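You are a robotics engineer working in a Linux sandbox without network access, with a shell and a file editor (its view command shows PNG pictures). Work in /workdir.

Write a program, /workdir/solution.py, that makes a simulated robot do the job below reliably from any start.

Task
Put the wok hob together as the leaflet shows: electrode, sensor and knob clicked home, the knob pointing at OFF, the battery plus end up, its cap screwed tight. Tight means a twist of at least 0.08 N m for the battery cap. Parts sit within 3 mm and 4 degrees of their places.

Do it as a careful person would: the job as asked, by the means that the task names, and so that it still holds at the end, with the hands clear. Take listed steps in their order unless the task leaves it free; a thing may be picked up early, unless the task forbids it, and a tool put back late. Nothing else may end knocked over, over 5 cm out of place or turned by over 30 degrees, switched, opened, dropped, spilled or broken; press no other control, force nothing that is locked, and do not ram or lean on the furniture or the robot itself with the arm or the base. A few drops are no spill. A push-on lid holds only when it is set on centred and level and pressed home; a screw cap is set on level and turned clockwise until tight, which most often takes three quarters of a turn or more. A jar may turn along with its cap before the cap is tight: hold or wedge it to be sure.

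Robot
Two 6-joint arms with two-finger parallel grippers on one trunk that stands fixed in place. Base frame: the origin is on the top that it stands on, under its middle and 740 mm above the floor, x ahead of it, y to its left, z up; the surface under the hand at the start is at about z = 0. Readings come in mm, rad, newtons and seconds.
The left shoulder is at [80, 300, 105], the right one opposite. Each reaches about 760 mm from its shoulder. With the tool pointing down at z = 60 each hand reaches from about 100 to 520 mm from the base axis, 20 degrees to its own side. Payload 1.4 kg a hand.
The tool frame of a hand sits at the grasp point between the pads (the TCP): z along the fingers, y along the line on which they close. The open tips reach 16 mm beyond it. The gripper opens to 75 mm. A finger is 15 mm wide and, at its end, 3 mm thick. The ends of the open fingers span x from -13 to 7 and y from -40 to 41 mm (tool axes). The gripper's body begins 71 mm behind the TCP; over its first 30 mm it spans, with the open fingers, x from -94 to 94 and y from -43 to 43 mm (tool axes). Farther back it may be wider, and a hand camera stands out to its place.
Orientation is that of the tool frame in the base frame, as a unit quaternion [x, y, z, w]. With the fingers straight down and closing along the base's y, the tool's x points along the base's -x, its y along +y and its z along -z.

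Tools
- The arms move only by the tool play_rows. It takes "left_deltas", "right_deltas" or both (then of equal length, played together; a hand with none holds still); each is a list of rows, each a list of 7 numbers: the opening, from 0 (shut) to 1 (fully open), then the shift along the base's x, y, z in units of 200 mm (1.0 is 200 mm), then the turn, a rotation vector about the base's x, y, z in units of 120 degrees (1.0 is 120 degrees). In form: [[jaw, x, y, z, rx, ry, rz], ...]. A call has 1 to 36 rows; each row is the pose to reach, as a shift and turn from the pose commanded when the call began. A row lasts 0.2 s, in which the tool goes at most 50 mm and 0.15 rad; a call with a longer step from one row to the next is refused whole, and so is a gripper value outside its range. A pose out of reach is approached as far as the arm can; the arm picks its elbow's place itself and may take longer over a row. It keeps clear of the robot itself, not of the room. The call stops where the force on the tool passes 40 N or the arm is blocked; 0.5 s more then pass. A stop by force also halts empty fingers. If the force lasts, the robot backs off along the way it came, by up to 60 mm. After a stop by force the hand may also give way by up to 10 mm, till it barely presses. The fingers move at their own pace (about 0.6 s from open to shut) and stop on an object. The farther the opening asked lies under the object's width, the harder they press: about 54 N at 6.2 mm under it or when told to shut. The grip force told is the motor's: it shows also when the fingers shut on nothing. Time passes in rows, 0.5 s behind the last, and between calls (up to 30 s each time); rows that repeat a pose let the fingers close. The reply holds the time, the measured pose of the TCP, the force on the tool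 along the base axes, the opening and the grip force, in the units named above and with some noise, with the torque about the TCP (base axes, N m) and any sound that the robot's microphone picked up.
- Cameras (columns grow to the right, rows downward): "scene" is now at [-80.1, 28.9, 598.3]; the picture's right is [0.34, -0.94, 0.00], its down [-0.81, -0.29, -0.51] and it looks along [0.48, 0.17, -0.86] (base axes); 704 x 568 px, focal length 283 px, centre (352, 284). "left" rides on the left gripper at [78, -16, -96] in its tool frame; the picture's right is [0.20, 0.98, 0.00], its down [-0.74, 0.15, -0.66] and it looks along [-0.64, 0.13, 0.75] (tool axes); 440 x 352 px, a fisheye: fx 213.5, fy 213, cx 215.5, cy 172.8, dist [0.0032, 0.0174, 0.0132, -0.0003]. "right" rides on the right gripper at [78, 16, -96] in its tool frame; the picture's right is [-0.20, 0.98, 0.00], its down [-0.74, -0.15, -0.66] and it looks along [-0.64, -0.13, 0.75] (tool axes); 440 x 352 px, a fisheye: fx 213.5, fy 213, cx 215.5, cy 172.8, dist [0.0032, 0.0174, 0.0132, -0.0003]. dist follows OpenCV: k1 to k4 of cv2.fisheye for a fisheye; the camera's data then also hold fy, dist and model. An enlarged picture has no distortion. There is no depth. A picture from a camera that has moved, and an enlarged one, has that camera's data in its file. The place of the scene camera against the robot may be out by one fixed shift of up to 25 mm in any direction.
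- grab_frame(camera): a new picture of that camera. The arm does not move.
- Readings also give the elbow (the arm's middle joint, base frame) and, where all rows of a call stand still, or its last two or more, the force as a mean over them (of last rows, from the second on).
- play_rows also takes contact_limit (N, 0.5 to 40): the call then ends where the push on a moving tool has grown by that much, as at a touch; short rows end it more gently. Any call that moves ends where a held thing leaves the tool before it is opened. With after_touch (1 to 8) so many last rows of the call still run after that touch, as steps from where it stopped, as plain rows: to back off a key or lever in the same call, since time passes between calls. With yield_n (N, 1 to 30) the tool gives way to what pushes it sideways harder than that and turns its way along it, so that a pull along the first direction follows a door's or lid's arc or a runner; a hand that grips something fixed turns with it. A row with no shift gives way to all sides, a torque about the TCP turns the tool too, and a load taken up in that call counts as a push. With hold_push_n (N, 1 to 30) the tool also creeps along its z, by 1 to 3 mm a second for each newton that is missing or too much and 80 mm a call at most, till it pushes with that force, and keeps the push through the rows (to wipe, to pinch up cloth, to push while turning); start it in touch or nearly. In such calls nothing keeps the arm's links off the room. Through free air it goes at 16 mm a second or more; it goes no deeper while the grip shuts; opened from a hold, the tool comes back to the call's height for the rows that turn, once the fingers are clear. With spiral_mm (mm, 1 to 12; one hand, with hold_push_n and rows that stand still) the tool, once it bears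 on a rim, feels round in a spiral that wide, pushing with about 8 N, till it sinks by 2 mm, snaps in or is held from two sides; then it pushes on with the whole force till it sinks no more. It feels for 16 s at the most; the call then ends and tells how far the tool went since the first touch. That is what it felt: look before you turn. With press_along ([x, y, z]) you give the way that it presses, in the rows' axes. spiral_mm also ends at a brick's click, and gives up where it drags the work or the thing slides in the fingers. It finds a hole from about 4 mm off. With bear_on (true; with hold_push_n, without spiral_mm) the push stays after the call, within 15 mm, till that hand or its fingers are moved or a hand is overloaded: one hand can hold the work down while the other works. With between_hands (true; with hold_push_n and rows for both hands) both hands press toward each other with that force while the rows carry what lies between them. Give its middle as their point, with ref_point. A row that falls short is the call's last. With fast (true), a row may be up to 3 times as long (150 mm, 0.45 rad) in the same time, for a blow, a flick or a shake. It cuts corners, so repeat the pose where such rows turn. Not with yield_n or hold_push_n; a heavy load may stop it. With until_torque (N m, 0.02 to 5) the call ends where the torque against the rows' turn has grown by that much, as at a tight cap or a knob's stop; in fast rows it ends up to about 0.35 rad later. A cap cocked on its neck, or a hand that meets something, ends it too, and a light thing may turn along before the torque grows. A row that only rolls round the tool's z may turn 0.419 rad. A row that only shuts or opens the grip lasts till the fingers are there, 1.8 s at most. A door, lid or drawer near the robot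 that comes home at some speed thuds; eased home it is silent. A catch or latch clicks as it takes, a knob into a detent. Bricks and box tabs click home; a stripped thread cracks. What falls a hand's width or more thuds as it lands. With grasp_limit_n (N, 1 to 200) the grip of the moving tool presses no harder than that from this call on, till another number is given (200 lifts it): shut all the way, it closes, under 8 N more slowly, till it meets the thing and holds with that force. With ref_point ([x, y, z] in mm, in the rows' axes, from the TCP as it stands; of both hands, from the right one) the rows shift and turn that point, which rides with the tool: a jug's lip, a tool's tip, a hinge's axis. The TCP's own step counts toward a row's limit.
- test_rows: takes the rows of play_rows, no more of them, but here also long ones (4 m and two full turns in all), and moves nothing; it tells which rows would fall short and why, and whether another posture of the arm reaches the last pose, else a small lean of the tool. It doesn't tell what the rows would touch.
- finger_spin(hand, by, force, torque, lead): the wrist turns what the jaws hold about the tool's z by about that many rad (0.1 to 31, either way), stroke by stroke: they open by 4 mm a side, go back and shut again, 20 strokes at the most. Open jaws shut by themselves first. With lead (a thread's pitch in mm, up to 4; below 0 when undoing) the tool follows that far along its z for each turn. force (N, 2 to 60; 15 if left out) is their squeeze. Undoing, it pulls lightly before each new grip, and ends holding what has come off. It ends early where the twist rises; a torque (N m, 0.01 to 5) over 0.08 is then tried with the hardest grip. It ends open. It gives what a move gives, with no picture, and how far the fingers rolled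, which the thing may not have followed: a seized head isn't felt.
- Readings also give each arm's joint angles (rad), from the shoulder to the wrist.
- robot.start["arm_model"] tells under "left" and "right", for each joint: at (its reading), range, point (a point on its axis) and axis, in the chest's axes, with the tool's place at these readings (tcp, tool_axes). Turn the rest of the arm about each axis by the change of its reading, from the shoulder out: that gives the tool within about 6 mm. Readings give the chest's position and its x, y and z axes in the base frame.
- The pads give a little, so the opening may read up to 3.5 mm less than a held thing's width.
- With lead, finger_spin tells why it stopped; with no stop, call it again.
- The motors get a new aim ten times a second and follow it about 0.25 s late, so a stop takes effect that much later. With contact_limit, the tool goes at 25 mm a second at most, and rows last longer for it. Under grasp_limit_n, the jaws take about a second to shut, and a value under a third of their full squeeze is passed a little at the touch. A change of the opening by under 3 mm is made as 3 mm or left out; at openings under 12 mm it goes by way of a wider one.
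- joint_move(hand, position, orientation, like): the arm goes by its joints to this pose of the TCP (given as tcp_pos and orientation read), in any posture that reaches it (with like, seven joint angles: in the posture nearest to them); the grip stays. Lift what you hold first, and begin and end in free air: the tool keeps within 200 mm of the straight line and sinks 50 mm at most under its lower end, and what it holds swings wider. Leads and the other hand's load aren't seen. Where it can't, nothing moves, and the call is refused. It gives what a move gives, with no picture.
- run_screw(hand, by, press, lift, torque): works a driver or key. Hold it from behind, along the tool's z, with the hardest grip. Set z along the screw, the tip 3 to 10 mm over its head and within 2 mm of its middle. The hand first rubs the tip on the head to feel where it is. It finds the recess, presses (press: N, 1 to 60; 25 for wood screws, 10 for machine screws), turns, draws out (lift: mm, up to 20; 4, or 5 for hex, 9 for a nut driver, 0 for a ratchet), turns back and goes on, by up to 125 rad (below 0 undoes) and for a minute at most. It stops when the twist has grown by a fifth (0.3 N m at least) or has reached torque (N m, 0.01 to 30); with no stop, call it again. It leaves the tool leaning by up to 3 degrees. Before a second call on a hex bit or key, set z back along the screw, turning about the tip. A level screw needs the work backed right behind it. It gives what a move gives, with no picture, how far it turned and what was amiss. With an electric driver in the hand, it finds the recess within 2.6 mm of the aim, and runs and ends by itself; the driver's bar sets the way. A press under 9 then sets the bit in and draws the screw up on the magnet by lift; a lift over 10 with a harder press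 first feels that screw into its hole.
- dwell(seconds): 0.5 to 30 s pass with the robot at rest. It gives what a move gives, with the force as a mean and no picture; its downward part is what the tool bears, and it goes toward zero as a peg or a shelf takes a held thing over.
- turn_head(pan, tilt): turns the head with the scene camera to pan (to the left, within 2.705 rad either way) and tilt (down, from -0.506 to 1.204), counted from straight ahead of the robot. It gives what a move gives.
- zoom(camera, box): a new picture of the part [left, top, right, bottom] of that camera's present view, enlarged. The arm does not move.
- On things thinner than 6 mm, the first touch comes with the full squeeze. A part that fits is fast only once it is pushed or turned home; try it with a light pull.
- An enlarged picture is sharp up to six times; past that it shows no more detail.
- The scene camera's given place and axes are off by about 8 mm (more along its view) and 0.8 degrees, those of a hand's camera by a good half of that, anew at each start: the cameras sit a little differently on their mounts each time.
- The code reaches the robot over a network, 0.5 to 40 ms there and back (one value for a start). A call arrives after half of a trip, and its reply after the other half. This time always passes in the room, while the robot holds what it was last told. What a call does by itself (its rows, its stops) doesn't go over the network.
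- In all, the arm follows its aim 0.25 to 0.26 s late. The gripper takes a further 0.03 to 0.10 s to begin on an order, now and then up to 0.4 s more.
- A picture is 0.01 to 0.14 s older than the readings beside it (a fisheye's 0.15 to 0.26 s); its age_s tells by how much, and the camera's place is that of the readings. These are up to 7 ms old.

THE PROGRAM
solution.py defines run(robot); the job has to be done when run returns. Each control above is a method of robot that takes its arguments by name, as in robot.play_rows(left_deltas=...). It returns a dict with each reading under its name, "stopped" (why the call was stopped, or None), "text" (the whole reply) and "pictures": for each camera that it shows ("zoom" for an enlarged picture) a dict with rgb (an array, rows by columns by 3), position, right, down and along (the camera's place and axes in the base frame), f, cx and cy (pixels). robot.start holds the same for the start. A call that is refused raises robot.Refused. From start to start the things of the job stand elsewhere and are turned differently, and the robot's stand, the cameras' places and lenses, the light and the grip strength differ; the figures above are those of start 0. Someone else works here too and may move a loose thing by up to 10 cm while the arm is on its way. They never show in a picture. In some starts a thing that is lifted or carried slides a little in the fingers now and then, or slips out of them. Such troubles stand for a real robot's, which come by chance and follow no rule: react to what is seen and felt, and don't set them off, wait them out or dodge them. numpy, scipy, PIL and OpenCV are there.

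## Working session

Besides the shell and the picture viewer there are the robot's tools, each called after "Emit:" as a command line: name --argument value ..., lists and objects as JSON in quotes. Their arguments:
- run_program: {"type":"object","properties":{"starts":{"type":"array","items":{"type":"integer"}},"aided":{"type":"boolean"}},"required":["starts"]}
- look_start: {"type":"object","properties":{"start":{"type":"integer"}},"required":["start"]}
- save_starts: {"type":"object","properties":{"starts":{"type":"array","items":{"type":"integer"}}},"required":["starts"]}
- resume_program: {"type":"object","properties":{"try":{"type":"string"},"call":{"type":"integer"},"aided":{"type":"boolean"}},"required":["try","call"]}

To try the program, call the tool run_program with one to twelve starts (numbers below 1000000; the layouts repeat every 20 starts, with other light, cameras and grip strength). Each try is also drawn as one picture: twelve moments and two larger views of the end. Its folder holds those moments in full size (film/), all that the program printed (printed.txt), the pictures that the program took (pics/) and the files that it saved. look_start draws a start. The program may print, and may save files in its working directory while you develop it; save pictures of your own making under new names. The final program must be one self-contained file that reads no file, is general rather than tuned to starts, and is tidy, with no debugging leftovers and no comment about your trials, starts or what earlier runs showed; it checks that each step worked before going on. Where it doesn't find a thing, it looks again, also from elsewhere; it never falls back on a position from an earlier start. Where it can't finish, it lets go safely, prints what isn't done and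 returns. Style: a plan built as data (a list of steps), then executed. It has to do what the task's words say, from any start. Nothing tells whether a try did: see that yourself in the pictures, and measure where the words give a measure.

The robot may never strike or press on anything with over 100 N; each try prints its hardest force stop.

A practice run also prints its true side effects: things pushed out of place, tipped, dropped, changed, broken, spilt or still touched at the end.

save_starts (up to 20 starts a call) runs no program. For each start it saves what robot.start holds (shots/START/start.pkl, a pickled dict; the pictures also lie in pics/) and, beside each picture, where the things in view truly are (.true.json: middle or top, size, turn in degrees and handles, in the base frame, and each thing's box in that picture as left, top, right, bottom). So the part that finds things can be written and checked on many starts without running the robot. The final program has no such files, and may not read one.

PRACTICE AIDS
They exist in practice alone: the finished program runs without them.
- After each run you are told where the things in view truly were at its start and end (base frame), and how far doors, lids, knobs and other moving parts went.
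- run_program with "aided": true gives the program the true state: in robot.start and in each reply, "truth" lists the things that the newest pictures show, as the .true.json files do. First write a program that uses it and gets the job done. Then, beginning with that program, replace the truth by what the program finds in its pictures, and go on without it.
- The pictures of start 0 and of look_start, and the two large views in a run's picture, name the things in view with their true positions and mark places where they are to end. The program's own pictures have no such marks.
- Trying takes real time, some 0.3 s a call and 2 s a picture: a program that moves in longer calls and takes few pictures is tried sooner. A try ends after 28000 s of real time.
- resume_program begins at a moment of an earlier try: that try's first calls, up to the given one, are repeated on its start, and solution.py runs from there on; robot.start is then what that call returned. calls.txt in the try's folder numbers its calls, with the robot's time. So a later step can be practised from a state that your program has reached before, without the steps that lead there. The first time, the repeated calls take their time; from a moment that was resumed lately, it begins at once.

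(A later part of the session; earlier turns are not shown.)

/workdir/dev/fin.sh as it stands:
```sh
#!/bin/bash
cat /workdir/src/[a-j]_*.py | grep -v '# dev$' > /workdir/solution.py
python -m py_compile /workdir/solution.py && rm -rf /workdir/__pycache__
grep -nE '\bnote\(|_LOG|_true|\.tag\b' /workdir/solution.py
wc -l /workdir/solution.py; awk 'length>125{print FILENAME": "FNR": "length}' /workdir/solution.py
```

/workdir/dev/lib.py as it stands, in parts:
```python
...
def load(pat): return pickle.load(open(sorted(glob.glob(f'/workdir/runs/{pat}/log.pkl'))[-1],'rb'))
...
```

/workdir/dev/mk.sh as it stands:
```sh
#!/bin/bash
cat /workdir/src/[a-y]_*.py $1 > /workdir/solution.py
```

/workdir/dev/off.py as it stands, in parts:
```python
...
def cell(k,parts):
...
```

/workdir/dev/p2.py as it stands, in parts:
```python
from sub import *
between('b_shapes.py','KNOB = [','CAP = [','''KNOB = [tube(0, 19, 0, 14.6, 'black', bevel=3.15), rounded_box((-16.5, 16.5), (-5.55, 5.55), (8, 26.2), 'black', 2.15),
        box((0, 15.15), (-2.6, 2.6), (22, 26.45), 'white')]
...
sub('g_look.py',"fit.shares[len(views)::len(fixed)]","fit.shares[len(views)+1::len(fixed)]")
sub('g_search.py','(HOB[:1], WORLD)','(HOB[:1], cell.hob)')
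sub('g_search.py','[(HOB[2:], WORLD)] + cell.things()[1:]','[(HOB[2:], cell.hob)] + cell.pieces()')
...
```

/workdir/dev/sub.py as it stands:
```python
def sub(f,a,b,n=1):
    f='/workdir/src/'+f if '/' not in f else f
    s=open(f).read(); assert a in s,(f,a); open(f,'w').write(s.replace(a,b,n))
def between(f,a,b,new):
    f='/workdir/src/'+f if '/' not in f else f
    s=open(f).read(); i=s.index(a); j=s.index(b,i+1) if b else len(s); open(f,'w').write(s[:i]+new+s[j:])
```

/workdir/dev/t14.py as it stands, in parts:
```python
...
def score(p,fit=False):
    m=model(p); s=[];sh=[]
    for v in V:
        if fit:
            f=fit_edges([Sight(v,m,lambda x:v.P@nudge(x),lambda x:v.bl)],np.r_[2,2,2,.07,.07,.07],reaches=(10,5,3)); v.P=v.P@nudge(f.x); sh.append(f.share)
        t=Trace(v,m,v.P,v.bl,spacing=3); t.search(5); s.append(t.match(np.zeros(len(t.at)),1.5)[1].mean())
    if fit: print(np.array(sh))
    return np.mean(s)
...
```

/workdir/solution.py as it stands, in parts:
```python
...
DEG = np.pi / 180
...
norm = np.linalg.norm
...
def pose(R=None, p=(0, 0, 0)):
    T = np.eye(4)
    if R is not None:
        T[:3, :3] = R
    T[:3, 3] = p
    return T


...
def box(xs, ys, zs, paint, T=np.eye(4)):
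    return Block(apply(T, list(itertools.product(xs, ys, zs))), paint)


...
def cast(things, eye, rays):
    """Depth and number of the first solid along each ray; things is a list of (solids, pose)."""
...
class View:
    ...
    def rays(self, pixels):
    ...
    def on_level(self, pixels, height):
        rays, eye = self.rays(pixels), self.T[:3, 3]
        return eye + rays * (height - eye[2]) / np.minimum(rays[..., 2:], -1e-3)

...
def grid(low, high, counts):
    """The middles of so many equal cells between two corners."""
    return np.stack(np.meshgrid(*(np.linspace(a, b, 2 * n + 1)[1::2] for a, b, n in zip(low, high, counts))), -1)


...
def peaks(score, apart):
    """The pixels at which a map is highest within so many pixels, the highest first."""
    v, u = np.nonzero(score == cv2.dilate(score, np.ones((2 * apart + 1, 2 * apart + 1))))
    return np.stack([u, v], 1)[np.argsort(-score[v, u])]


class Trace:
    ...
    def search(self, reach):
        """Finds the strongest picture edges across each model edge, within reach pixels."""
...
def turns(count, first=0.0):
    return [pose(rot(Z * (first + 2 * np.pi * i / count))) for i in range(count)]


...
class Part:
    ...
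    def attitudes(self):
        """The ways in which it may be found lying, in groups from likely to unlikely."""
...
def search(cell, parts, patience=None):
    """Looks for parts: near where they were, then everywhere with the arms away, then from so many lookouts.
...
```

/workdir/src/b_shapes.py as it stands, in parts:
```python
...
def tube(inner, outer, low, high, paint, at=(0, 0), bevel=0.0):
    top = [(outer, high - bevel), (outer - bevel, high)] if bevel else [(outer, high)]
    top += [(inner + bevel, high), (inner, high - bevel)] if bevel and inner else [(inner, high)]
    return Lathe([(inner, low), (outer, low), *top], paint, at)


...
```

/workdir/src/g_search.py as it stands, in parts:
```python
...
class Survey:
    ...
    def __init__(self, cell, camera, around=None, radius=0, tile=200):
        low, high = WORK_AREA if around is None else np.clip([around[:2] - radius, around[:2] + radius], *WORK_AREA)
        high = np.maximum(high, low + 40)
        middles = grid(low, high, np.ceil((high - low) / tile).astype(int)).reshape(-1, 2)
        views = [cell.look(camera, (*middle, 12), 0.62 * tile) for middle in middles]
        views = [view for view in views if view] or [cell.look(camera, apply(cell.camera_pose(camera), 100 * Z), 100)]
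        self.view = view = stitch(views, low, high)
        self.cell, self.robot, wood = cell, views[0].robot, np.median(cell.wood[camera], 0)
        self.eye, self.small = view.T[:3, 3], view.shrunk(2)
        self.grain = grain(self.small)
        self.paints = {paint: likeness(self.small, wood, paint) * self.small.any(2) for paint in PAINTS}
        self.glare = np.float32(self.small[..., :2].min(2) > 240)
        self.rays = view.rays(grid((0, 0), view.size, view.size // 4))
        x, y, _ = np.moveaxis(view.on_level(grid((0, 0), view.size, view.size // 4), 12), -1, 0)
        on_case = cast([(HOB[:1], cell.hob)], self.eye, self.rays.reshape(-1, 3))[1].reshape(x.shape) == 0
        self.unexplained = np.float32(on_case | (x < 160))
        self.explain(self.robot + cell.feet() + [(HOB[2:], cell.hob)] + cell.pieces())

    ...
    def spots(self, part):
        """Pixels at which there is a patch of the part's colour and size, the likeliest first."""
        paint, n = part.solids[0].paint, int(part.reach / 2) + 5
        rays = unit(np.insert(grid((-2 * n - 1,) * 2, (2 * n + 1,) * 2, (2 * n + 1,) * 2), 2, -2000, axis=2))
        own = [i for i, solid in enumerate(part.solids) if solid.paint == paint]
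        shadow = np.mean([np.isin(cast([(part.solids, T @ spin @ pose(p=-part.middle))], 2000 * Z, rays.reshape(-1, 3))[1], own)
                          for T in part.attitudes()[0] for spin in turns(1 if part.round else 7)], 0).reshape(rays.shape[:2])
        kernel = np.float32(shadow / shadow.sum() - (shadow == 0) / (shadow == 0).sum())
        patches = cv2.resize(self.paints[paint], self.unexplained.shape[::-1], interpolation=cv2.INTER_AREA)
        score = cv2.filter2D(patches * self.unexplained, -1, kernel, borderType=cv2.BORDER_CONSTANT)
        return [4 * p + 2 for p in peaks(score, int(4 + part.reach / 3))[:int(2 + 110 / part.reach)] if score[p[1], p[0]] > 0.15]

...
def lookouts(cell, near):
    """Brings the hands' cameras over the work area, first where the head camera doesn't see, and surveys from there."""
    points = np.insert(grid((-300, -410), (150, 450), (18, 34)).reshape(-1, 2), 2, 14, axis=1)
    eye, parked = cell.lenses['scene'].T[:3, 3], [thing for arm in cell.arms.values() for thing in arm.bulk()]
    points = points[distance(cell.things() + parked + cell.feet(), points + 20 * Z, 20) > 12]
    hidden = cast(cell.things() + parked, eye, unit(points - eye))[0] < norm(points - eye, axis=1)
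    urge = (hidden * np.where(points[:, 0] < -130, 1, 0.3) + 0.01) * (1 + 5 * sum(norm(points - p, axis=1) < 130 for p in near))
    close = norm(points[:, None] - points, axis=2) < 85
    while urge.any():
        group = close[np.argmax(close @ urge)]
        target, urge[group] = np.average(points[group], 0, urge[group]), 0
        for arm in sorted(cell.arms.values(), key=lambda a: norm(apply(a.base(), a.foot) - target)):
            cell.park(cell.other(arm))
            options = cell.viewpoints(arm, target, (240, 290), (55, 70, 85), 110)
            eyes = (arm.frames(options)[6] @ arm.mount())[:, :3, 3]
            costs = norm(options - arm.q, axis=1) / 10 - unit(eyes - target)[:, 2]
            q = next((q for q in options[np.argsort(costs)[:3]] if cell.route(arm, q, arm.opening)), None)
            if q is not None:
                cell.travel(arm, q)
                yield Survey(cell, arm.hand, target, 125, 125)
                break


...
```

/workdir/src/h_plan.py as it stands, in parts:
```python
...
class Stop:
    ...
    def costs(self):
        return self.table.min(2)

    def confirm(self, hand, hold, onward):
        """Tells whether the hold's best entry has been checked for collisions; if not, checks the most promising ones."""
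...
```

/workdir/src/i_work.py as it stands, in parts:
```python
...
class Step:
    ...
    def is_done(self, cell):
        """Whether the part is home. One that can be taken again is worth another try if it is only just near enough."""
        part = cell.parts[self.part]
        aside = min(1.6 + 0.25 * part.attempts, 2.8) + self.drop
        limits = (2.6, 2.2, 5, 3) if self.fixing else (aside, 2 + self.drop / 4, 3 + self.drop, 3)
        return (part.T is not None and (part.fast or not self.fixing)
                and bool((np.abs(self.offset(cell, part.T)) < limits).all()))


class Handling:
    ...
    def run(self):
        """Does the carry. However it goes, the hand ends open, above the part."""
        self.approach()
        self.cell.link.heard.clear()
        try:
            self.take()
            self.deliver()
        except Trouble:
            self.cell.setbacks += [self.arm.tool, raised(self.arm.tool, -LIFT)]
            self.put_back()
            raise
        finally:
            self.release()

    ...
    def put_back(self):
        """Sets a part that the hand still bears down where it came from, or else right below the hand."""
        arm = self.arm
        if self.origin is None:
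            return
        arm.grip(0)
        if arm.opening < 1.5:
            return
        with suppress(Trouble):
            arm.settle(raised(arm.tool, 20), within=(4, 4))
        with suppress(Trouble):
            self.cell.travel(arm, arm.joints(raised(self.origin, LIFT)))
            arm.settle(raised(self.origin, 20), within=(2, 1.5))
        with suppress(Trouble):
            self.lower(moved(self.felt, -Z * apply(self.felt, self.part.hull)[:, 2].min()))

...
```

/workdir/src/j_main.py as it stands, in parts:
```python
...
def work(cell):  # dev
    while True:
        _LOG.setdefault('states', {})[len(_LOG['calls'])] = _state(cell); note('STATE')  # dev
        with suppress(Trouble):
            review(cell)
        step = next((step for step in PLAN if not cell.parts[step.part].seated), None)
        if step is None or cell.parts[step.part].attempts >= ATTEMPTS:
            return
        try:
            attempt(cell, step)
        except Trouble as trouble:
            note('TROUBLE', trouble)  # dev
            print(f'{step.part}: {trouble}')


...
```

```bash
cd /workdir; grep -v '# dev$' src/h_plan.py
```

```text
# ---------------------------------------------------------------- choosing arm, hold and stopovers

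LIFT = 30.0         # how far over a thing the hand arrives and leaves
STOPOVER_COST = 6.0


@dataclass
class Carry:
    """One arm takes a part with one hold and brings it from the pose source to the pose target."""
    arm: Arm
    hold: np.ndarray
    grip: Grip
    source: np.ndarray
    target: np.ndarray
    final: bool


def raised(tools, by):
    """Tool poses drawn back the way, nearest to upward, in which open fingers leave what lies between them."""
    tools = tools.copy()
    tools[..., :3, 3] += by * unit(Z - tools[..., 2:3, 1] * tools[..., :3, 1])
    return tools


def squared(part, in_hand):
    """The part's pose in the hand once the pads have centred it and turned it square to themselves."""
    hold = inv(in_hand)
    regular = part.spins[:, None] @ np.array([h for h, *_ in part.regular_holds])
    nearest = regular.reshape(-1, 4, 4)[norm((regular - hold)[..., :3, :] * [20, 40, 20, 1], axis=(-1, -2)).argmin()]
    across = nearest[:3, 1] if abs(nearest[2, 1]) > 0.5 else unit(hold[:3, 1] * [1, 1, 0])
    pad = apply(hold, PAD)
    pad += across * (across @ (apply(nearest, PAD) - pad))
    return inv(pose(rot(swing(hold[:3, 1], across)) @ hold[:3, :3], pad) @ pose(p=-PAD))


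class Stop:
    """A pose of a part, with what it costs an arm to take it or leave it there with each of its holds."""

    def __init__(self, cell, part, T, rise=LIFT, effort=0.0, slant=95):
        self.cell, self.part, self.T, self.rise = cell, part, T, rise
        self.arms, eye = list(cell.arms.values()), cell.camera_pose('scene')[:3, 3]
        self.tools = T @ part.spins @ part.holds[:, None]
        self.table = np.full((2,) + self.tools.shape[:2], np.inf)
        self.checked = np.zeros(self.table.shape, bool)
        for arm, table in zip(self.arms, self.table):
            bulges = [(-94, 45, -66), (-94, -45, -66), (-90, 0, -53), *apply(arm.told_mount, CAMERA_CASE.corners)]
            heights = place(self.tools, bulges + [(5, 0, 15.7), (-6.5, 0, 15.7)])[..., 2]
            fit = (heights[..., :-2].min(-1) > 4) & (heights[..., -2:].min(-1) > 0.5)
            fit &= self.tools[..., 2, 2] < -np.cos(slant * DEG)
            tools = self.tools[fit]
            q = arm.joints(tools)
            slack = np.minimum(arm.slack(q), arm.slack(arm.joints(raised(tools, rise))) + 0.04)
            frames = arm.frames(q)
            lever = norm((tools[:, :3, 3] - frames[3][:, :3, 3])[:, :2], axis=1)
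            hidden = (norm(np.cross(arm.balls(frames) - eye, unit(T[:3, 3] - eye)), axis=2) < arm.radii + 8).any(1)
            cost = 0.1 / np.maximum(slack, 0.01) + 0.15 * q[:, 5] ** 2 + (0.2 + effort) * (lever / 100) ** 2 + 0.7 * hidden
            table[fit] = np.where(slack > 0.06, cost + 2 * cell.setbacks_near(tools), np.inf)
        self.reachable = np.isfinite(self.table)

    @property
    def costs(self):
        return self.table.min(2)

    def confirm(self, hand, hold, onward):
        """Tells whether the hold's best entry has been checked for collisions; if not, checks the most promising ones."""
        if self.checked[hand, hold, self.table[hand, hold].argmin()]:
            return True
        arm, table = self.arms[hand], self.table[hand]
        grip = self.part.hold_grips[hold]
        alike = np.array([g is grip for g in self.part.hold_grips])[:, None]
        promise = np.where(alike & ~self.checked[hand], table + onward[hand][:, None], np.inf)
        promise[hold, table[hold].argmin()] = 0
        entries = np.unravel_index(np.argsort(promise, None)[:min(40, np.isfinite(promise).sum())], table.shape)
        self.checked[hand][entries] = True
        ease = self.ease(arm, self.tools[entries], grip, 0)
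        table[entries] += np.where(ease.min(0) > 0, 1.5 * (np.maximum(1 - ease, 0) ** 2).sum(0), np.inf)
        return False

    def ease(self, arm, tools, grip, hopeless):
        """The room, at these poses and on the way out, for fingertips, hand and arm: 0 is just enough, 1 is ample."""
        cell, part, opening = self.cell, self.part, grip.width + grip.spare
        points = arm.hand_points(opening, True)
        tips = points[:, 2] > -15
        own, others = [(part.solids, self.T)], cell.things([part]) + cell.feet() + [(KEEP_CLEAR, WORLD)]
        ease = np.ones((3, len(tools)))
        for rise in (0, 6, 14, self.rise):
            left = np.flatnonzero(ease.min(0) > hopeless)
            if not len(left):
                break
            at = raised(tools[left], rise)
            ends = place(at, points[tips])
            rooms = [(np.min([distance(others, ends, 3) - 0.6, distance(own, ends, 3), 2 * ends[..., 2] - 1], (0, 2))) / 2]
            if rise in (0, self.rise):
                hand, body = cell.room(arm, arm.joints(at), points[~tips], own + others, 12, opening, PARKED)
                rooms += [(hand - 4) / 8, (body - 5) / 15]
            ease[:len(rooms), left] = np.minimum(ease[:len(rooms), left], np.nan_to_num(rooms, nan=-9))
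        return ease

    def squeeze_in(self):
        """For a part in a tight spot: the roomiest of holds that are a little askew, with the fingers barely open."""
        random, found = np.random.default_rng(len(self.cell.setbacks)), []
        limits = np.r_[3.5, 2.5, 1, np.array([8, 6, 12]) * DEG]
        for (hand, arm), grip in itertools.product(enumerate(self.arms), self.part.grips):
            tools = self.tools[self.reachable[hand] & np.array([g is grip for g in self.part.hold_grips])[:, None]]
            if not len(tools):
                continue
            grip = replace(grip, spare=6)
            tools, askew = random.choice(tools, 300), np.zeros((300, 6))
            for stride in (0.5, 0.5, 0.3, 0.2, 0.1):
                askew = np.clip(askew + stride * random.normal(size=askew.shape), -1, 1)
                tried = tools @ pose(p=PAD) @ np.array([nudge(v * limits) for v in askew]) @ pose(p=-PAD)
                merit = self.ease(arm, tried, grip, -2).min(0) - 0.1 * (askew ** 2).sum(1)
                merit -= 0.1 * np.minimum(self.cell.setbacks_near(tried), 3)
                merit[np.minimum(*(arm.slack(arm.joints(raised(tried, by))) for by in (0, self.rise))) < 0.03] = -9
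                best = np.tile(np.argsort(-merit)[:15], 8)
                top, tool, tools, askew = merit[best[0]], tried[best[0]], tools[best], askew[best]
            if top > -0.6:
                found.append((hand, (inv(self.T) @ tool, grip, 4 + grip.cost - 6 * top)))
        return found


def free_spots(cell, part):
    """Places to put a part down for a while, with room all round: on the table, the board and the hob's case."""
    spots = [(x, y, 0) for x in (-200, -235) for y in range(-400, 401, 25)]
    spots += [(x, y, 12) for x in range(-125, 51, 25) for y in range(-350, 351, 25)] + [apply(cell.hob, (-105, 0, 72))]
    spots = np.array(spots, float)
    ring = np.array([T[:3, 0] for T in turns(12)]) * (part.reach + 8)
    things = cell.things([part]) + [(KEEP_CLEAR, WORLD)] + cell.feet()
    under = spots[:, None] + ring - Z
    borne = (np.minimum(distance(cell.fixtures(), under, 5), under[..., 2]) < 0).all(1)
    room = np.zeros(len(spots))
    free = borne
    for extra in range(-int(part.reach), 50, 6):
        around = spots[:, None] + np.array([T[:3, 0] for T in turns(36)]) * (part.reach + extra)
        free = free & (np.minimum(distance(things, around + 7 * Z, 6), distance(things, around + 18 * Z, 6)) > 4).all(1)
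        room[free] = extra
    kept = []
    for i in np.argsort(np.abs(spots[:, 1] - cell.middle_line) / 100 - room):
        if room[i] > 8 and all(norm(spots[i] - other) > 110 for other in kept):
            kept.append(spots[i])
    return kept


def cheapest_carry(part, stops):
    """The first carry of the cheapest way from stops[0] to stops[1], by way of any of the others, and its cost."""
    tolls = [np.inf, np.inf] + [STOPOVER_COST + sum(norm(stop.T[:3, 3] - end.T[:3, 3]) for end in stops[:2]) / 300
                                for stop in stops[2:]]
    while True:
        costs = np.array([stop.costs for stop in stops])
        # onward[k]: the cost of finishing from each hold with at most k stopovers; hence[k]: the same from each stop.
        onward, hence = [costs[1] + part.hold_costs], []
        for _ in range(3 if len(stops) > 2 else 0):
            hence.append((costs + onward[-1]).min((1, 2)) + tolls)
            onward.append(np.minimum(onward[0], (costs + hence[-1][:, None, None]).min(0) + part.hold_costs))
        total = (costs[0] + onward[-1]).min()
        if not np.isfinite(total):
            return None, total
        here, legs, sure = 0, [], True
        for k in reversed(range(len(onward))):
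            hand, hold = np.unravel_index((costs[here] + onward[k]).argmin(), onward[k].shape)
            there = 1 if onward[0][hand, hold] <= onward[k][hand, hold] else (costs[:, hand, hold] + hence[k - 1]).argmin()
            sure &= stops[here].confirm(hand, hold, onward[k]) & stops[there].confirm(hand, hold, costs[here] + part.hold_costs)
            legs.append((hand, hold, there))
            here = there
            if there == 1:
                break
        if sure:
            hand, hold, there = legs[0]
            source, target = (s.T @ part.spins[s.table[hand, hold].argmin()] for s in (stops[0], stops[there]))
            return Carry(stops[0].arms[hand], part.holds[hold], part.hold_grips[hold], source, target, there == 1), total


def stopovers(cell, part):
    stops = []
    for spot, tilt in itertools.product(free_spots(cell, part), part.rests):
        may_roll_off = tilt == 90 and spot[2] > 50
        if (tilt == part.rests[0] or part.T[2, 2] < np.cos((tilt - 40) * DEG)) and not may_roll_off:
            yaws = range(0, 360, 45) if tilt == 90 else range(0, 360 // part.symmetry, 30)
            stops += [Stop(cell, part, part.resting(spot, tilt * DEG, yaw * DEG)) for yaw in yaws]
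    return stops


def carry_with(cell, part, holds, seat, to_seat):
    """The best carry with one of some special holds, each given with its hand; it ends at the seat only if to_seat."""
    part.set_holds([hold for _, hold in holds])
    stops, regular = [Stop(cell, part, part.T), Stop(cell, part, *seat)], len(part.regular_holds)
    stops[0].table[:], stops[0].checked[:] = np.inf, True
    for number, (hand, _) in enumerate(holds, regular):
        stops[0].table[hand, number, 0] = 0
    if not to_seat:
        stops[1].table[:, regular:] = np.inf
    return cheapest_carry(part, stops)[0] or cheapest_carry(part, stops + stopovers(cell, part))[0]


def plan_press(cell, part, seat):
    """The carry that presses a part home by its shoulder, or None."""
    part.set_holds(part.shoulder.holds())
    stops = [Stop(cell, part, part.T), Stop(cell, part, *seat)]
    stops[0].table[:, :len(part.regular_holds)] = np.inf
    return cheapest_carry(part, stops)[0]


def plan_carry(cell, part, seat):
    """The next carry that brings a part toward its seat, which is given by the arguments of a Stop."""
    part.set_holds()
    stops = [Stop(cell, part, part.T), Stop(cell, part, *seat)]
    carry, cost = cheapest_carry(part, stops)
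    if cost > STOPOVER_COST + 6:
        carry, cost = cheapest_carry(part, stops + stopovers(cell, part))
    carry = carry or carry_with(cell, part, stops[0].squeeze_in(), seat, False)
    if carry is None:
        part.lose()
        raise Trouble(f'no hold brings the {part.name} to its seat')
    return carry
```

```bash
cd /workdir; python - <<'EOF'
import json,glob,re
tr={}
for d in sorted(glob.glob('shots/*'),key=lambda s:int(re.sub(r'\D','',s))):
    n=int(re.sub(r'\D','',d))
    for f in glob.glob(d+'/**/*.true.json',recursive=True):
        j=json.load(open(f)); j=j if isinstance(j,list) else j.get('things',j)
        for t in j:
            if t['name']=='hob battery': tr[n%20]=t.get('tilt')
print(tr)
for f in sorted(glob.glob('runs/02[234]*/notes.txt')):
    l=[x for x in open(f) if re.search(r'found battery \d',x)]
    print(f[5:16],[x.split(']')[2].split()[0] for x in l],end='; ')
EOF
echo; grep -h SCREWED runs/024*/notes.txt | cut -c1-100; grep -h -B3 SCREWED runs/024_start6[01]/notes.txt | cut -c1-150; grep -h "  turn" runs/024_start60/notes.txt | tail -8; sed -n '294,299p;818,826p' solution.py; grep -n "class Trouble" -A3 src/*.py
```

```text
{0: 0, 1: 0, 2: 0, 3: 0, 4: 0, 5: 0, 6: 0, 7: 0, 8: 0, 9: 0, 10: 0, 11: 0, 12: 0, 13: 0, 14: 0, 16: 0, 17: 0, 18: 0}
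022_start22 ['0.68']; 022_start24 ['1.08']; 022_start26 ['1.06']; 022_start27 ['0.71']; 022_start32 ['0.78']; 022_start33 ['1.08']; 022_start36 ['1.01']; 022_start37 ['1.25']; 022_start38 ['1.01']; 022_start39 ['0.80', '0.75']; 023_start20 ['1.04']; 023_start21 ['1.05']; 023_start23 ['1.05']; 023_start25 ['0.35']; 023_start28 ['1.10']; 023_start29 ['0.76']; 023_start30 ['0.78']; 023_start31 ['0.84']; 023_start34 ['0.97']; 023_start35 ['1.32']; 023_start57 ['1.23']; 023_start59 ['1.14']; 024_start60 ['0.98']; 024_start61 ['1.04']; 024_start62 ['0.50']; 024_start63 ['1.06']; 024_start64 ['1.06']; 024_start65 ['0.38']; 024_start66 ['1.07']; 024_start67 ['0.80']; 024_start68 ['1.03']; 024_start69 ['0.57']; 024_start70 ['0.77']; 024_start71 ['0.80']; 
[1632s c954 v289] SCREWED -840.00 [ 0.65 -1.31  4.12  0.  ]
[1608s c957 v283] SCREWED -740.00 [ 0.13 -0.51  4.29  0.  ]
[1683s c989 v307] SCREWED -740.00 [ 0.08 -0.5   0.28  0.  ]
[1502s c886 v285] SCREWED -740.00 [ 0.2  -0.33  0.44  0.  ]
[1630s c1003 v303] SCREWED -740.00 [ 0.18 -0.56  0.67  0.  ]
[1434s c846 v268] SCREWED -740.00 [ 0.54 -0.75  4.4   0.  ]
[1612s c905 v291] SCREWED -740.00 [ 0.31 -0.7   4.08  0.  ]
[1434s c829 v268] SCREWED -740.00 [ 0.42 -0.83  4.24  0.  ]
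[1686s c974 v290] SCREWED -740.00 [ 0.37 -0.62  4.26  0.  ]
[1531s c934 v286] SCREWED -740.00 [ 0.31 -0.44  0.69  0.  ]
[1578s c973 v302] SCREWED -740.00 [ 0.03 -0.58  0.23  0.  ]
[1611s c991 v335] SCREWED -740.00 [ 0.29 -0.7   4.26  0.  ]
[1625s c950 v286]   turn -840.00 [0.37, 0.4] [ 1.23 -0.44  1.33] [-0.2, 0.3, 1.2]
[1632s c954 v289] measure battery cap [286, 287, 288] 0.77 [83. 18. 52.] [115.   21.   54.8] x [ 0.44  0.48 -2.31] [-1.16  3.95 -0.01] cam [-0.04 -0.1
[1632s c954 v289] true None [-99.56  75.48  84.24] 4.12
[1632s c954 v289] SCREWED -840.00 [ 0.65 -1.31  4.12  0.  ]
--
[1602s c953 v280]   turn -740.00 [1.02, 1.17] [-0.78  0.48  1.94] [3.3, -0.8, 3.8]
[1608s c957 v283] measure battery cap [280, 281, 282] 0.77 [91. 28. 58.] [119.8  42.4  60.6] x [ 0.11 -0.07 -1.51] [ 3.11  2.96 -0.  ] cam [ 0.77 -0.0
[1608s c957 v283] true None [-99.89  74.93  85.04] 4.29
[1608s c957 v283] SCREWED -740.00 [ 0.13 -0.51  4.29  0.  ]
[1577s c926 v286]   turn -700.00 [0.03] [-0.28 -1.1   1.12] [1.5, 0.9, 3.8]
[1583s c927 v286]   turn -720.00 [0.05] [-0.51 -0.96  0.98] [1.5, -0.6, 3.4]
[1587s c928 v286]   turn -740.00 [0.04] [-0.37 -1.08  0.86] [1.1, -0.8, 3.0]
[1592s c929 v286]   turn -760.00 [0.0] [-0.51 -0.93  0.72] [0.9, 0.8, 4.1]
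[1610s c946 v286]   turn -780.00 [0.09] [0.13 0.29 1.85] [-1.8, 0.5, 2.5]
[1614s c947 v286]   turn -800.00 [0.07] [ 0.57 -0.    1.52] [0.9, 0.7, 2.7]
[1618s c948 v286]   turn -820.00 [0.14] [ 0.13 -0.09  1.43] [0.1, -0.2, 1.8]
[1625s c950 v286]   turn -840.00 [0.37, 0.4] [ 1.23 -0.44  1.33] [-0.2, 0.3, 1.2]
BATTERY = [tube(0, 7, 0, 37, 'green'), tube(6.9, 7, 37, 49.3, 'copper'), tube(0, 6.9, 37, 49.3, 'green'),
           tube(0, 2.7, 49.3, 50.5, 'steel')]
KNOB = [Lathe([(0, 0), (18.4, 0), (19, 0.6), (19, 11.7), (16, 15.1), (0, 15.1)], 'black'),
        rounded_box((-16.5, 16.5), (-5.55, 5.55), (8, 26.7), 'black', 2.15), box((0, 15.15), (-2.6, 2.6), (22, 26.95), 'white')]
CAP = [Lathe([(11.2, 0), (14.4, 0), (15.1, 0.7), (15.1, 21.8), (11.2, 21.8)], 'black'), tube(0, 15, 21.8, 25.1, 'black', bevel=1)]
WOK_STAND = [tube(85, 93, 0, 13.5, 'black')] + [
        Tells what is left of the miss. It doesn't go on pushing against something that is in the way."""
        misses = []
        for leniency in np.maximum(1, 0.2 * np.arange(1, 13)):
            self.steer(goal @ inv(held))
            miss = gap(self.tool @ held, goal)
            if max(norm(miss[:2]) / within[0], abs(miss[2]) / within[1], norm(miss[3:]) / DEG / max(within[0], 1)) < leniency:
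                break
            misses.append(miss[:3])
            if len(misses) > 2 and norm(sum(misses[-3:])) > 12 and norm(misses[-1]) > 0.75 * norm(misses[-3]):
src/d_arm.py:3:class Trouble(Exception):
src/d_arm.py-4-    """A step that didn't work out."""
src/d_arm.py-5-
src/d_arm.py-6-
```

View /workdir/runs/024_start64/film.png

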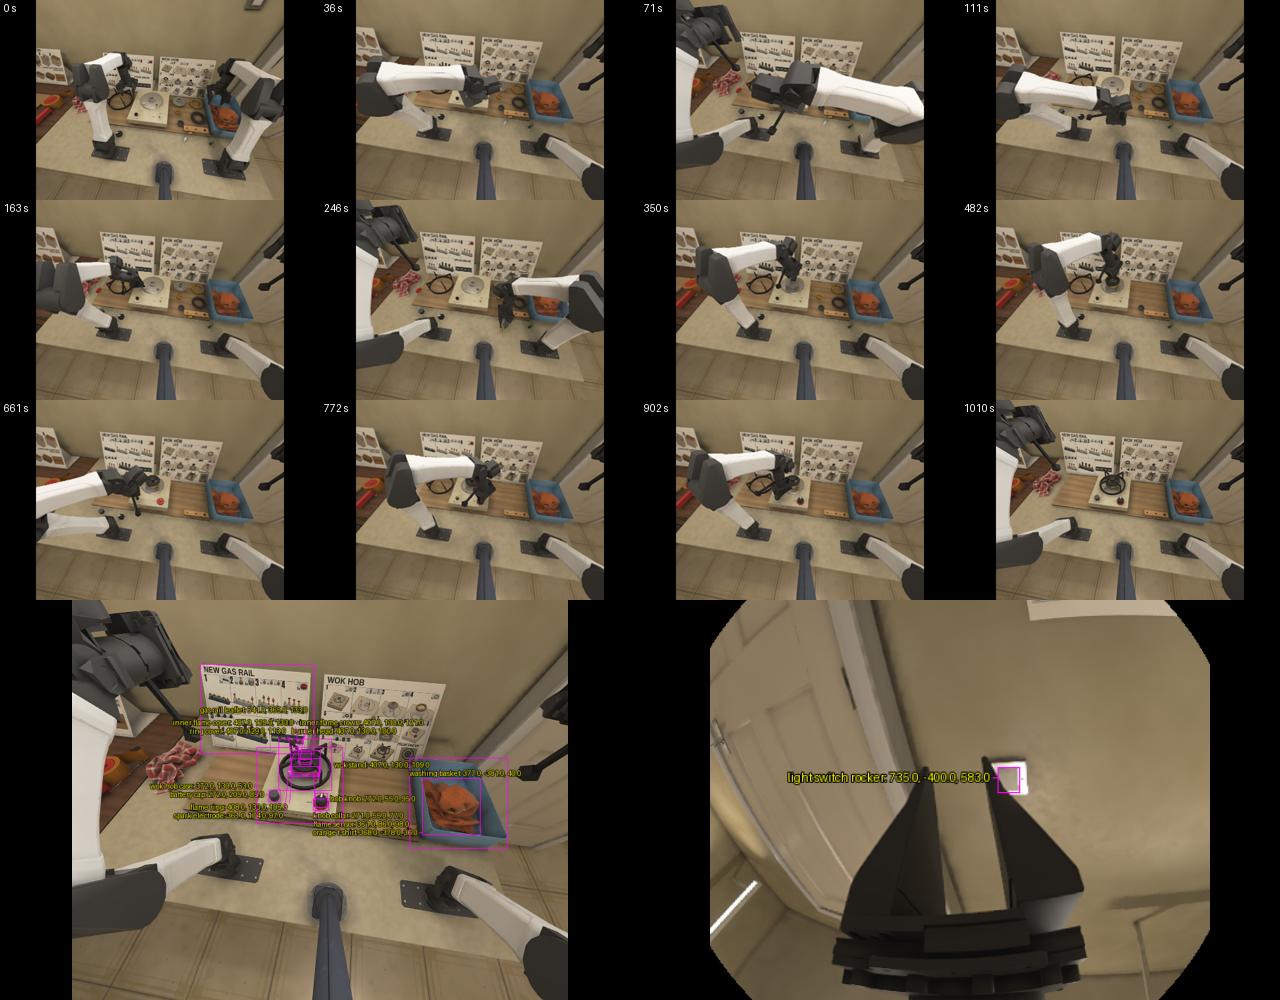

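```bash
cd /workdir/runs; for f in 01[678]*/notes.txt 02*/notes.txt; do a=$(grep -h SCREWED $f | tail -1 | sed 's/^\[[^]]*\]//'); b=$(grep -h "PUT battery cap" $f | tail -1 | sed 's/^\[[^]]*\] PUT battery cap//'); c=$(grep -h -B1 SCREWED $f | grep "true (" | tail -1| sed 's/.*\]), //; s/).*//'); t=$(grep -h "  turn" $f | tail -1 | grep -o '\[[-0-9.]*, [-0-9.]*\]' | head -1); [ -n "$a" ] && echo "${f%/*} $a $t | $c |$b"; done | cut -c1-200
```

```text
016_start6  SCREWED -20.00 [0.48 0.28 0.9  0.  ] [0.54, 0.42] | 56.0, 0, [72.0, 97.0] | [0.33 0.68 2.97 0.  ] (array([-100.,   75.,   85.]), 56.0, 0, [72.0, 97.0])
017_start12  SCREWED -740.00 [0.95 1.5  0.2  0.  ] [0.69, 1.03] | -105.0, 0, [72.0, 97.0] | [1.   1.68 3.39 0.  ] (array([-100.,   75.,   85.]), -105.0, 0, [72.0, 97.0])
017_start13  SCREWED -20.00 [0.56 1.11 0.75 0.  ] [0.66, 0.68] | 160.0, 0, [72.0, 97.0] | [0.43 0.46 3.46 0.  ] (array([-100.,   75.,   85.]), 160.0, 0, [72.0, 97.0])
017_start15  SCREWED -720.00 [0.69 1.09 0.83 0.  ] [0.33, 0.47] | 170.0, 0, [72.0, 97.0] | [0.52 0.92 3.21 0.  ] (array([-100.,   75.,   85.]), 170.0, 0, [72.0, 97.0])
017_start2  SCREWED -740.00 [0.72 1.49 0.98 0.  ] [0.38, 0.41] | 54.0, 0, [72.0, 97.0] | [1.02 1.88 2.89 0.  ] (array([-100.,   75.,   85.]), 54.0, 0, [72.0, 97.0])
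017_start4  SCREWED -740.00 [0.72 1.32 3.88 0.  ] [1.24, 1.46] | 149.0, 0, [72.0, 97.0] | [0.92 1.89 2.5  0.  ] (array([-100.,   75.,   85.]), 149.0, 0, [72.0, 97.0])
017_start7  SCREWED -20.00 [0.51 0.19 0.6  0.  ] [0.69, 0.69] | -160.0, 0, [72.0, 97.0] | [0.43 0.76 0.94 0.  ] (array([-100.,   75.,   85.]), -160.0, 0, [72.0, 97.0])
018_start0  SCREWED -740.00 [0.47 0.11 0.09 0.  ] [0.52, 0.64] | 84.0, 0, [72.0, 97.0] | [0.85 1.2  3.32 0.  ] (array([-100.,   75.,   85.]), 84.0, 0, [72.0, 97.0])
018_start1  SCREWED -740.00 [0.62 0.22 4.14 0.  ] [0.74, 0.63] | 5.0, 0, [72.0, 97.0] | [0.9  0.79 0.82 0.  ] (array([-100.,   75.,   85.]), 5.0, 0, [72.0, 97.0])
018_start10  SCREWED -740.00 [0.75 0.48 2.42 0.  ] [0.5, 0.5] | -167.0, 0, [72.0, 97.0] | [1.12 1.54 3.44 0.  ] (array([-100.,   75.,   85.]), -167.0, 0, [72.0, 97.0])
018_start11  SCREWED -740.00 [0.76 0.24 0.86 0.  ] [1.04, 1.27] | -85.0, 0, [72.0, 97.0] | [1.22 0.6  0.5  0.  ] (array([-100.,   75.,   85.]), -85.0, 0, [72.0, 97.0])
018_start14  SCREWED -740.00 [0.57 0.23 0.42 0.  ] [0.79, 0.77] | -69.0, 0, [72.0, 97.0] | [0.98 0.79 2.72 0.  ] (array([-100.,   75.,   85.]), -69.0, 0, [72.0, 97.0])
018_start15  SCREWED -740.00 [0.73 0.32 4.65 0.  ] [0.84, 1.05] | 172.0, 0, [72.0, 97.0] | [1.39 1.88 2.63 0.  ] (array([-100.,   75.,   85.]), 172.0, 0, [72.0, 97.0])
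018_start3  SCREWED -740.00 [ 0.41 -0.16  0.28  0.  ] [0.78, 0.63] | -173.0, 0, [72.0, 97.0] | [0.8  0.55 0.85 0.  ] (array([-100.,   75.,   85.]), -173.0, 0, [72.0, 97.0])
018_start5  SCREWED -20.00 [0.84 0.57 0.66 0.  ] [0.74, 0.7] | 5.0, 0, [72.0, 97.0] | [0.92 0.69 0.59 0.  ] (array([-100.,   75.,   85.]), 5.0, 0, [72.0, 97.0])
018_start8  SCREWED -880.00 [ 0.28 -0.28  3.76  0.  ] [0.85, 1.2] | 165.0, 0, [72.0, 97.0] | [1.67 1.54 1.01 0.  ] (array([-100.,   75.,   85.]), 165.0, 0, [72.0, 97.0])
018_start9  SCREWED -740.00 [0.76 0.58 0.76 0.  ] [0.56, 0.72] | 72.0, 0, [72.0, 97.0] | [1.24 1.49 2.11 0.  ] (array([-100.,   75.,   85.]), 72.0, 0, [72.0, 97.0])
022_start22  SCREWED -20.00 [ 0.49 -0.35  3.75  0.  ] [0.92, 0.7] |  | [0.75 0.18 0.33 0.  ] None
022_start24  SCREWED -20.00 [ 0.7  -0.1   3.57  0.  ] [0.67, 0.68] |  | [1.08 1.81 0.3  0.  ] None
022_start26  SCREWED -20.00 [ 0.03 -0.29  4.65  0.  ] [0.64, 0.51] |  | [1.05 0.82 0.64 0.  ] None
022_start27  SCREWED -740.00 [ 0.17 -0.48  0.15  0.  ] [0.77, 0.83] |  | [0.8  0.92 1.04 0.  ] None
022_start32  SCREWED -740.00 [ 0.35 -0.55  3.98  0.  ] [0.57, 0.42] |  | [ 0.24 -0.32  0.24  0.  ] None
022_start33  SCREWED -740.00 [ 0.1  -0.58  0.22  0.  ] [0.62, 0.54] |  | [0.78 0.8  2.09 0.  ] None
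022_start36  SCREWED -20.00 [ 0.34 -0.27  0.51  0.  ] [0.58, 0.57] |  | [1.14 1.42 3.38 0.  ] None
022_start37  SCREWED -740.00 [ 0.53 -1.05  3.86  0.  ] [0.65, 0.44] |  | [1.58 1.76 3.36 0.  ] None
022_start38  SCREWED -740.00 [ 0.37 -0.76  4.36  0.  ] [0.65, 0.63] |  | [0.47 0.09 0.3  0.  ] None
023_start20  SCREWED -740.00 [ 0.47 -0.72  4.34  0.  ] [1.22, 0.74] |  | [0.11 0.04 0.82 0.  ] None
023_start21  SCREWED -740.00 [ 0.43 -0.85  4.43  0.  ] [0.66, 0.56] |  | [0.76 0.23 0.07 0.  ] None
023_start23  SCREWED -740.00 [ 0.45 -0.08  0.82  0.  ] [0.57, 0.5] |  | [1.14 1.2  0.84 0.  ] None
023_start25  SCREWED -740.00 [ 0.23 -0.48  0.88  0.  ] [0.53, 0.72] |  | [0.56 0.44 0.31 0.  ] None
023_start29  SCREWED -740.00 [ 0.24 -0.49  0.38  0.  ] [0.96, 1.29] |  | [0.68 0.43 0.11 0.  ] None
023_start30  SCREWED -740.00 [ 0.1  -0.4   0.14  0.  ] [0.67, 0.71] |  | [1.72 1.86 2.6  0.  ] None
023_start31  SCREWED -740.00 [ 0.53 -1.11  4.12  0.  ] [1.02, 1.15] |  | [0.67 0.28 0.78 0.  ] None
023_start34  SCREWED -740.00 [ 0.07 -0.5   0.14  0.  ] [0.84, 0.89] |  | [0.7  1.49 0.94 0.  ] None
023_start35  SCREWED -740.00 [ 0.26 -0.87  4.35  0.  ] [0.54, 0.85] |  | [1.62 1.49 3.27 0.  ] None
023_start57  SCREWED -740.00 [ 0.49 -0.27  0.9   0.  ] [1.16, 0.62] |  | [ 0.72 -0.11  1.01  0.  ] None
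023_start59  SCREWED -740.00 [ 0.24 -0.87  0.19  0.  ] [0.43, 0.46] |  | [0.59 0.47 1.47 0.  ] None
024_start60  SCREWED -840.00 [ 0.65 -1.31  4.12  0.  ] [0.37, 0.4] |  | [0.96 2.2  3.13 0.  ] None
024_start61  SCREWED -740.00 [ 0.13 -0.51  4.29  0.  ] [1.02, 1.17] |  | [0.88 0.92 2.12 0.  ] None
024_start62  SCREWED -740.00 [ 0.08 -0.5   0.28  0.  ] [0.76, 0.69] |  | [1.09 1.41 2.96 0.  ] None
024_start63  SCREWED -740.00 [ 0.2  -0.33  0.44  0.  ] [0.79, 0.73] |  | [0.57 0.37 0.97 0.  ] None
024_start64  SCREWED -740.00 [ 0.18 -0.56  0.67  0.  ] [0.78, 0.86] |  | [0.95 1.54 1.87 0.  ] None
024_start65  SCREWED -740.00 [ 0.54 -0.75  4.4   0.  ] [1.33, 1.17] |  | [ 0.05 -0.28  0.51  0.  ] None
024_start66  SCREWED -740.00 [ 0.31 -0.7   4.08  0.  ] [0.84, 0.96] |  | [0.58 0.62 0.28 0.  ] None
024_start67  SCREWED -740.00 [ 0.42 -0.83  4.24  0.  ] [0.65, 0.65] |  | [0.52 0.44 0.52 0.  ] None
024_start68  SCREWED -740.00 [ 0.37 -0.62  4.26  0.  ] [0.66, 0.98] |  | [0.95 1.95 0.09 0.  ] None
024_start69  SCREWED -740.00 [ 0.31 -0.44  0.69  0.  ] [0.46, 0.63] |  | [0.74 1.08 0.25 0.  ] None
024_start70  SCREWED -740.00 [ 0.03 -0.58  0.23  0.  ] [1.03, 1.19] |  | [0.23 1.52 0.74 0.  ] None
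024_start71  SCREWED -740.00 [ 0.29 -0.7   4.26  0.  ] [0.7, 0.71] |  | [0.47 0.31 0.2  0.  ] None
```

```bash
cd /workdir/dev; python - <<'EOF'
from sub import *
sub('b_shapes.py',"'black', 2.15), box((0, 15.15)","'black', 2.15),\n        box((0, 15.15)")
sub('b_shapes.py',"(11.2, 21.8)], 'black'), tube(0, 15,","(11.2, 21.8)], 'black'),\n       tube(0, 15,")
sub('d_arm.py',"            if max(norm(miss[:2]) / within[0], abs(miss[2]) / within[1], norm(miss[3:]) / DEG / max(within[0], 1)) < leniency:",
"            errors = norm(miss[:2]) / within[0], abs(miss[2]) / within[1], norm(miss[3:]) / DEG / max(within[0], 1)\n            if max(errors) < leniency:")
sub('d_arm.py','''    """A step that didn't work out."""

''','''    """A step that didn't work out."""


MISHAPS = (Trouble, ValueError, cv2.error)      # the last two: a picture or a posture with which nothing can be computed

''')
between('g_search.py',"        shadow = np.mean([np.isin(","        kernel =","""        poses = [T @ spin @ pose(p=-part.middle) for T in part.attitudes()[0] for spin in turns(1 if part.round else 7)]
        hits = [cast([(part.solids, T)], 2000 * Z, rays.reshape(-1, 3))[1] for T in poses]
        shadow = np.isin(hits, own).mean(0).reshape(rays.shape[:2])
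""")
sub('g_search.py',"        return [4 * p + 2 for p in peaks(score, int(4 + part.reach / 3))[:int(2 + 110 / part.reach)] if score[p[1], p[0]] > 0.15]",
"        best = peaks(score, int(4 + part.reach / 3))[:int(2 + 110 / part.reach)]\n        return [4 * p + 2 for p in best if score[p[1], p[0]] > 0.15]")
sub('g_search.py',"    urge = (hidden * np.where(points[:, 0] < -130, 1, 0.3) + 0.01) * (1 + 5 * sum(norm(points - p, axis=1) < 130 for p in near))",
"    urge = hidden * np.where(points[:, 0] < -130, 1, 0.3) + 0.01\n    urge *= 1 + 5 * sum(norm(points - p, axis=1) < 130 for p in near)")
sub('g_search.py',"        x, y, _ = np.moveaxis(view.on_level(grid((0, 0), view.size, view.size // 4), 12), -1, 0)","        x = view.on_level(grid((0, 0), view.size, view.size // 4), 12)[..., 0]")
sub('h_plan.py',"            sure &= stops[here].confirm(hand, hold, onward[k]) & stops[there].confirm(hand, hold, costs[here] + part.hold_costs)",
"            sure &= stops[here].confirm(hand, hold, onward[k])\n            sure &= stops[there].confirm(hand, hold, costs[here] + part.hold_costs)")
sub('i_work.py',"        limits = (2.6, 2.2, 5, 3) if self.fixing else (aside, 2 + self.drop / 4, 3 + self.drop, 3)",
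"        limits = {'click': (2.6, 2.2, 5, 3), 'screw': (3, 3, 6, 3),\n                  None: (aside, 2 + self.drop / 4, 3 + self.drop, 3)}[self.fixing]")
sub('i_work.py',"        except Trouble:\n            self.cell.setbacks +=","        except MISHAPS:\n            self.cell.setbacks +=")
sub('j_main.py',"        with suppress(Trouble):\n            review","        with suppress(*MISHAPS):\n            review")
sub('j_main.py',"except Trouble as trouble","except MISHAPS as trouble",2)
sub('j_main.py',"        with suppress(Trouble):\n            cell.park","        with suppress(*MISHAPS):\n            cell.park")
EOF
./fin.sh; timeout 200 python re2.py 023_start28; tail -66 ../solution.py
```

```text
2317 /workdir/solution.py
start28 3s burner  1.16/0.59 ring co 1.12/0.45 crown 0.95/0.43 crown c 1.11/0.66 knob 0.97/0.67 battery 0.98/0.76 wok sta 0.86/0.00
        else:
            part.T = part.tidy(T)


# ---------------------------------------------------------------- the plan

PLAN = [Step('electrode', WHITE_SOCKET, height=79, depth=9, rise=29, fixing='click'),
        Step('sensor', BRASS_SOCKET, height=79, depth=9, rise=29, fixing='click'),
        Step('burner head', BURNER, height=79.7, depth=12.3, rise=34),
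        Step('flame ring', BURNER, height=98, depth=5, rise=42),
        Step('ring cover', BURNER, height=105.5, depth=7, rise=35),
        Step('crown', BURNER, height=110, depth=10, rise=30, into='burner head'),
        Step('crown cover', BURNER, height=125, depth=7, rise=27, into='crown'),
        Step('collar', SPINDLE, height=72, depth=22, rise=42),
        Step('battery', WELL, height=42, depth=41, rise=60, drop=2),
        Step('knob', SPINDLE, height=82, depth=12.5, rise=33, fixing='click'),
        Step('battery cap', WELL, height=73, depth=10.4, rise=42, fixing='screw'),
        Step('wok stand', BURNER, height=72, depth=6, rise=88)]
ATTEMPTS = 12


def attempt(cell, step):
    """Brings a step's part to its seat, or to a place from which it can be taken there."""
    part = cell.parts[step.part]
    part.seat, part.attempts = step.seat(cell), part.attempts + 1
    if part.T is None:
        search(cell, [part])
    if part.T is None:
        part.attempts += ATTEMPTS // 3
        raise Trouble(f'the {part.name} is not to be found')
    if not step.is_done(cell):
        press = part.shoulder and step.is_in(cell) and plan_press(cell, part, step.stop(cell))
        Handling(cell, step, press or plan_carry(cell, part, step.stop(cell))).run()
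    part.seated = step.is_done(cell)


def assemble(cell):
    cell.raise_arms()
    cell.find_hob()
    for arm in cell.arms.values():
        cell.calibrate(arm)
        cell.park(arm)
    search(cell, list(cell.parts.values()), 4)
    while True:
        with suppress(*MISHAPS):
            review(cell)
        step = next((step for step in PLAN if not cell.parts[step.part].seated), None)
        if step is None or cell.parts[step.part].attempts >= ATTEMPTS:
            return
        try:
            attempt(cell, step)
        except MISHAPS as trouble:
            print(f'{step.part}: {trouble}')


def run(robot):
    cell = Cell(robot)
    try:
        assemble(cell)
    except MISHAPS as trouble:
        print(trouble)
    for arm in cell.arms.values():
        with suppress(*MISHAPS):
            cell.park(arm)
    left = [step.part for step in PLAN if not cell.parts[step.part].seated]
    print('Not done: ' + ', '.join(left) if left else 'The hob is assembled.')
```

```bash
cd /workdir/dev; cp ../solution.py /workdir/dev/final_a.py; ./mk.sh
```

```text
(no output)
```

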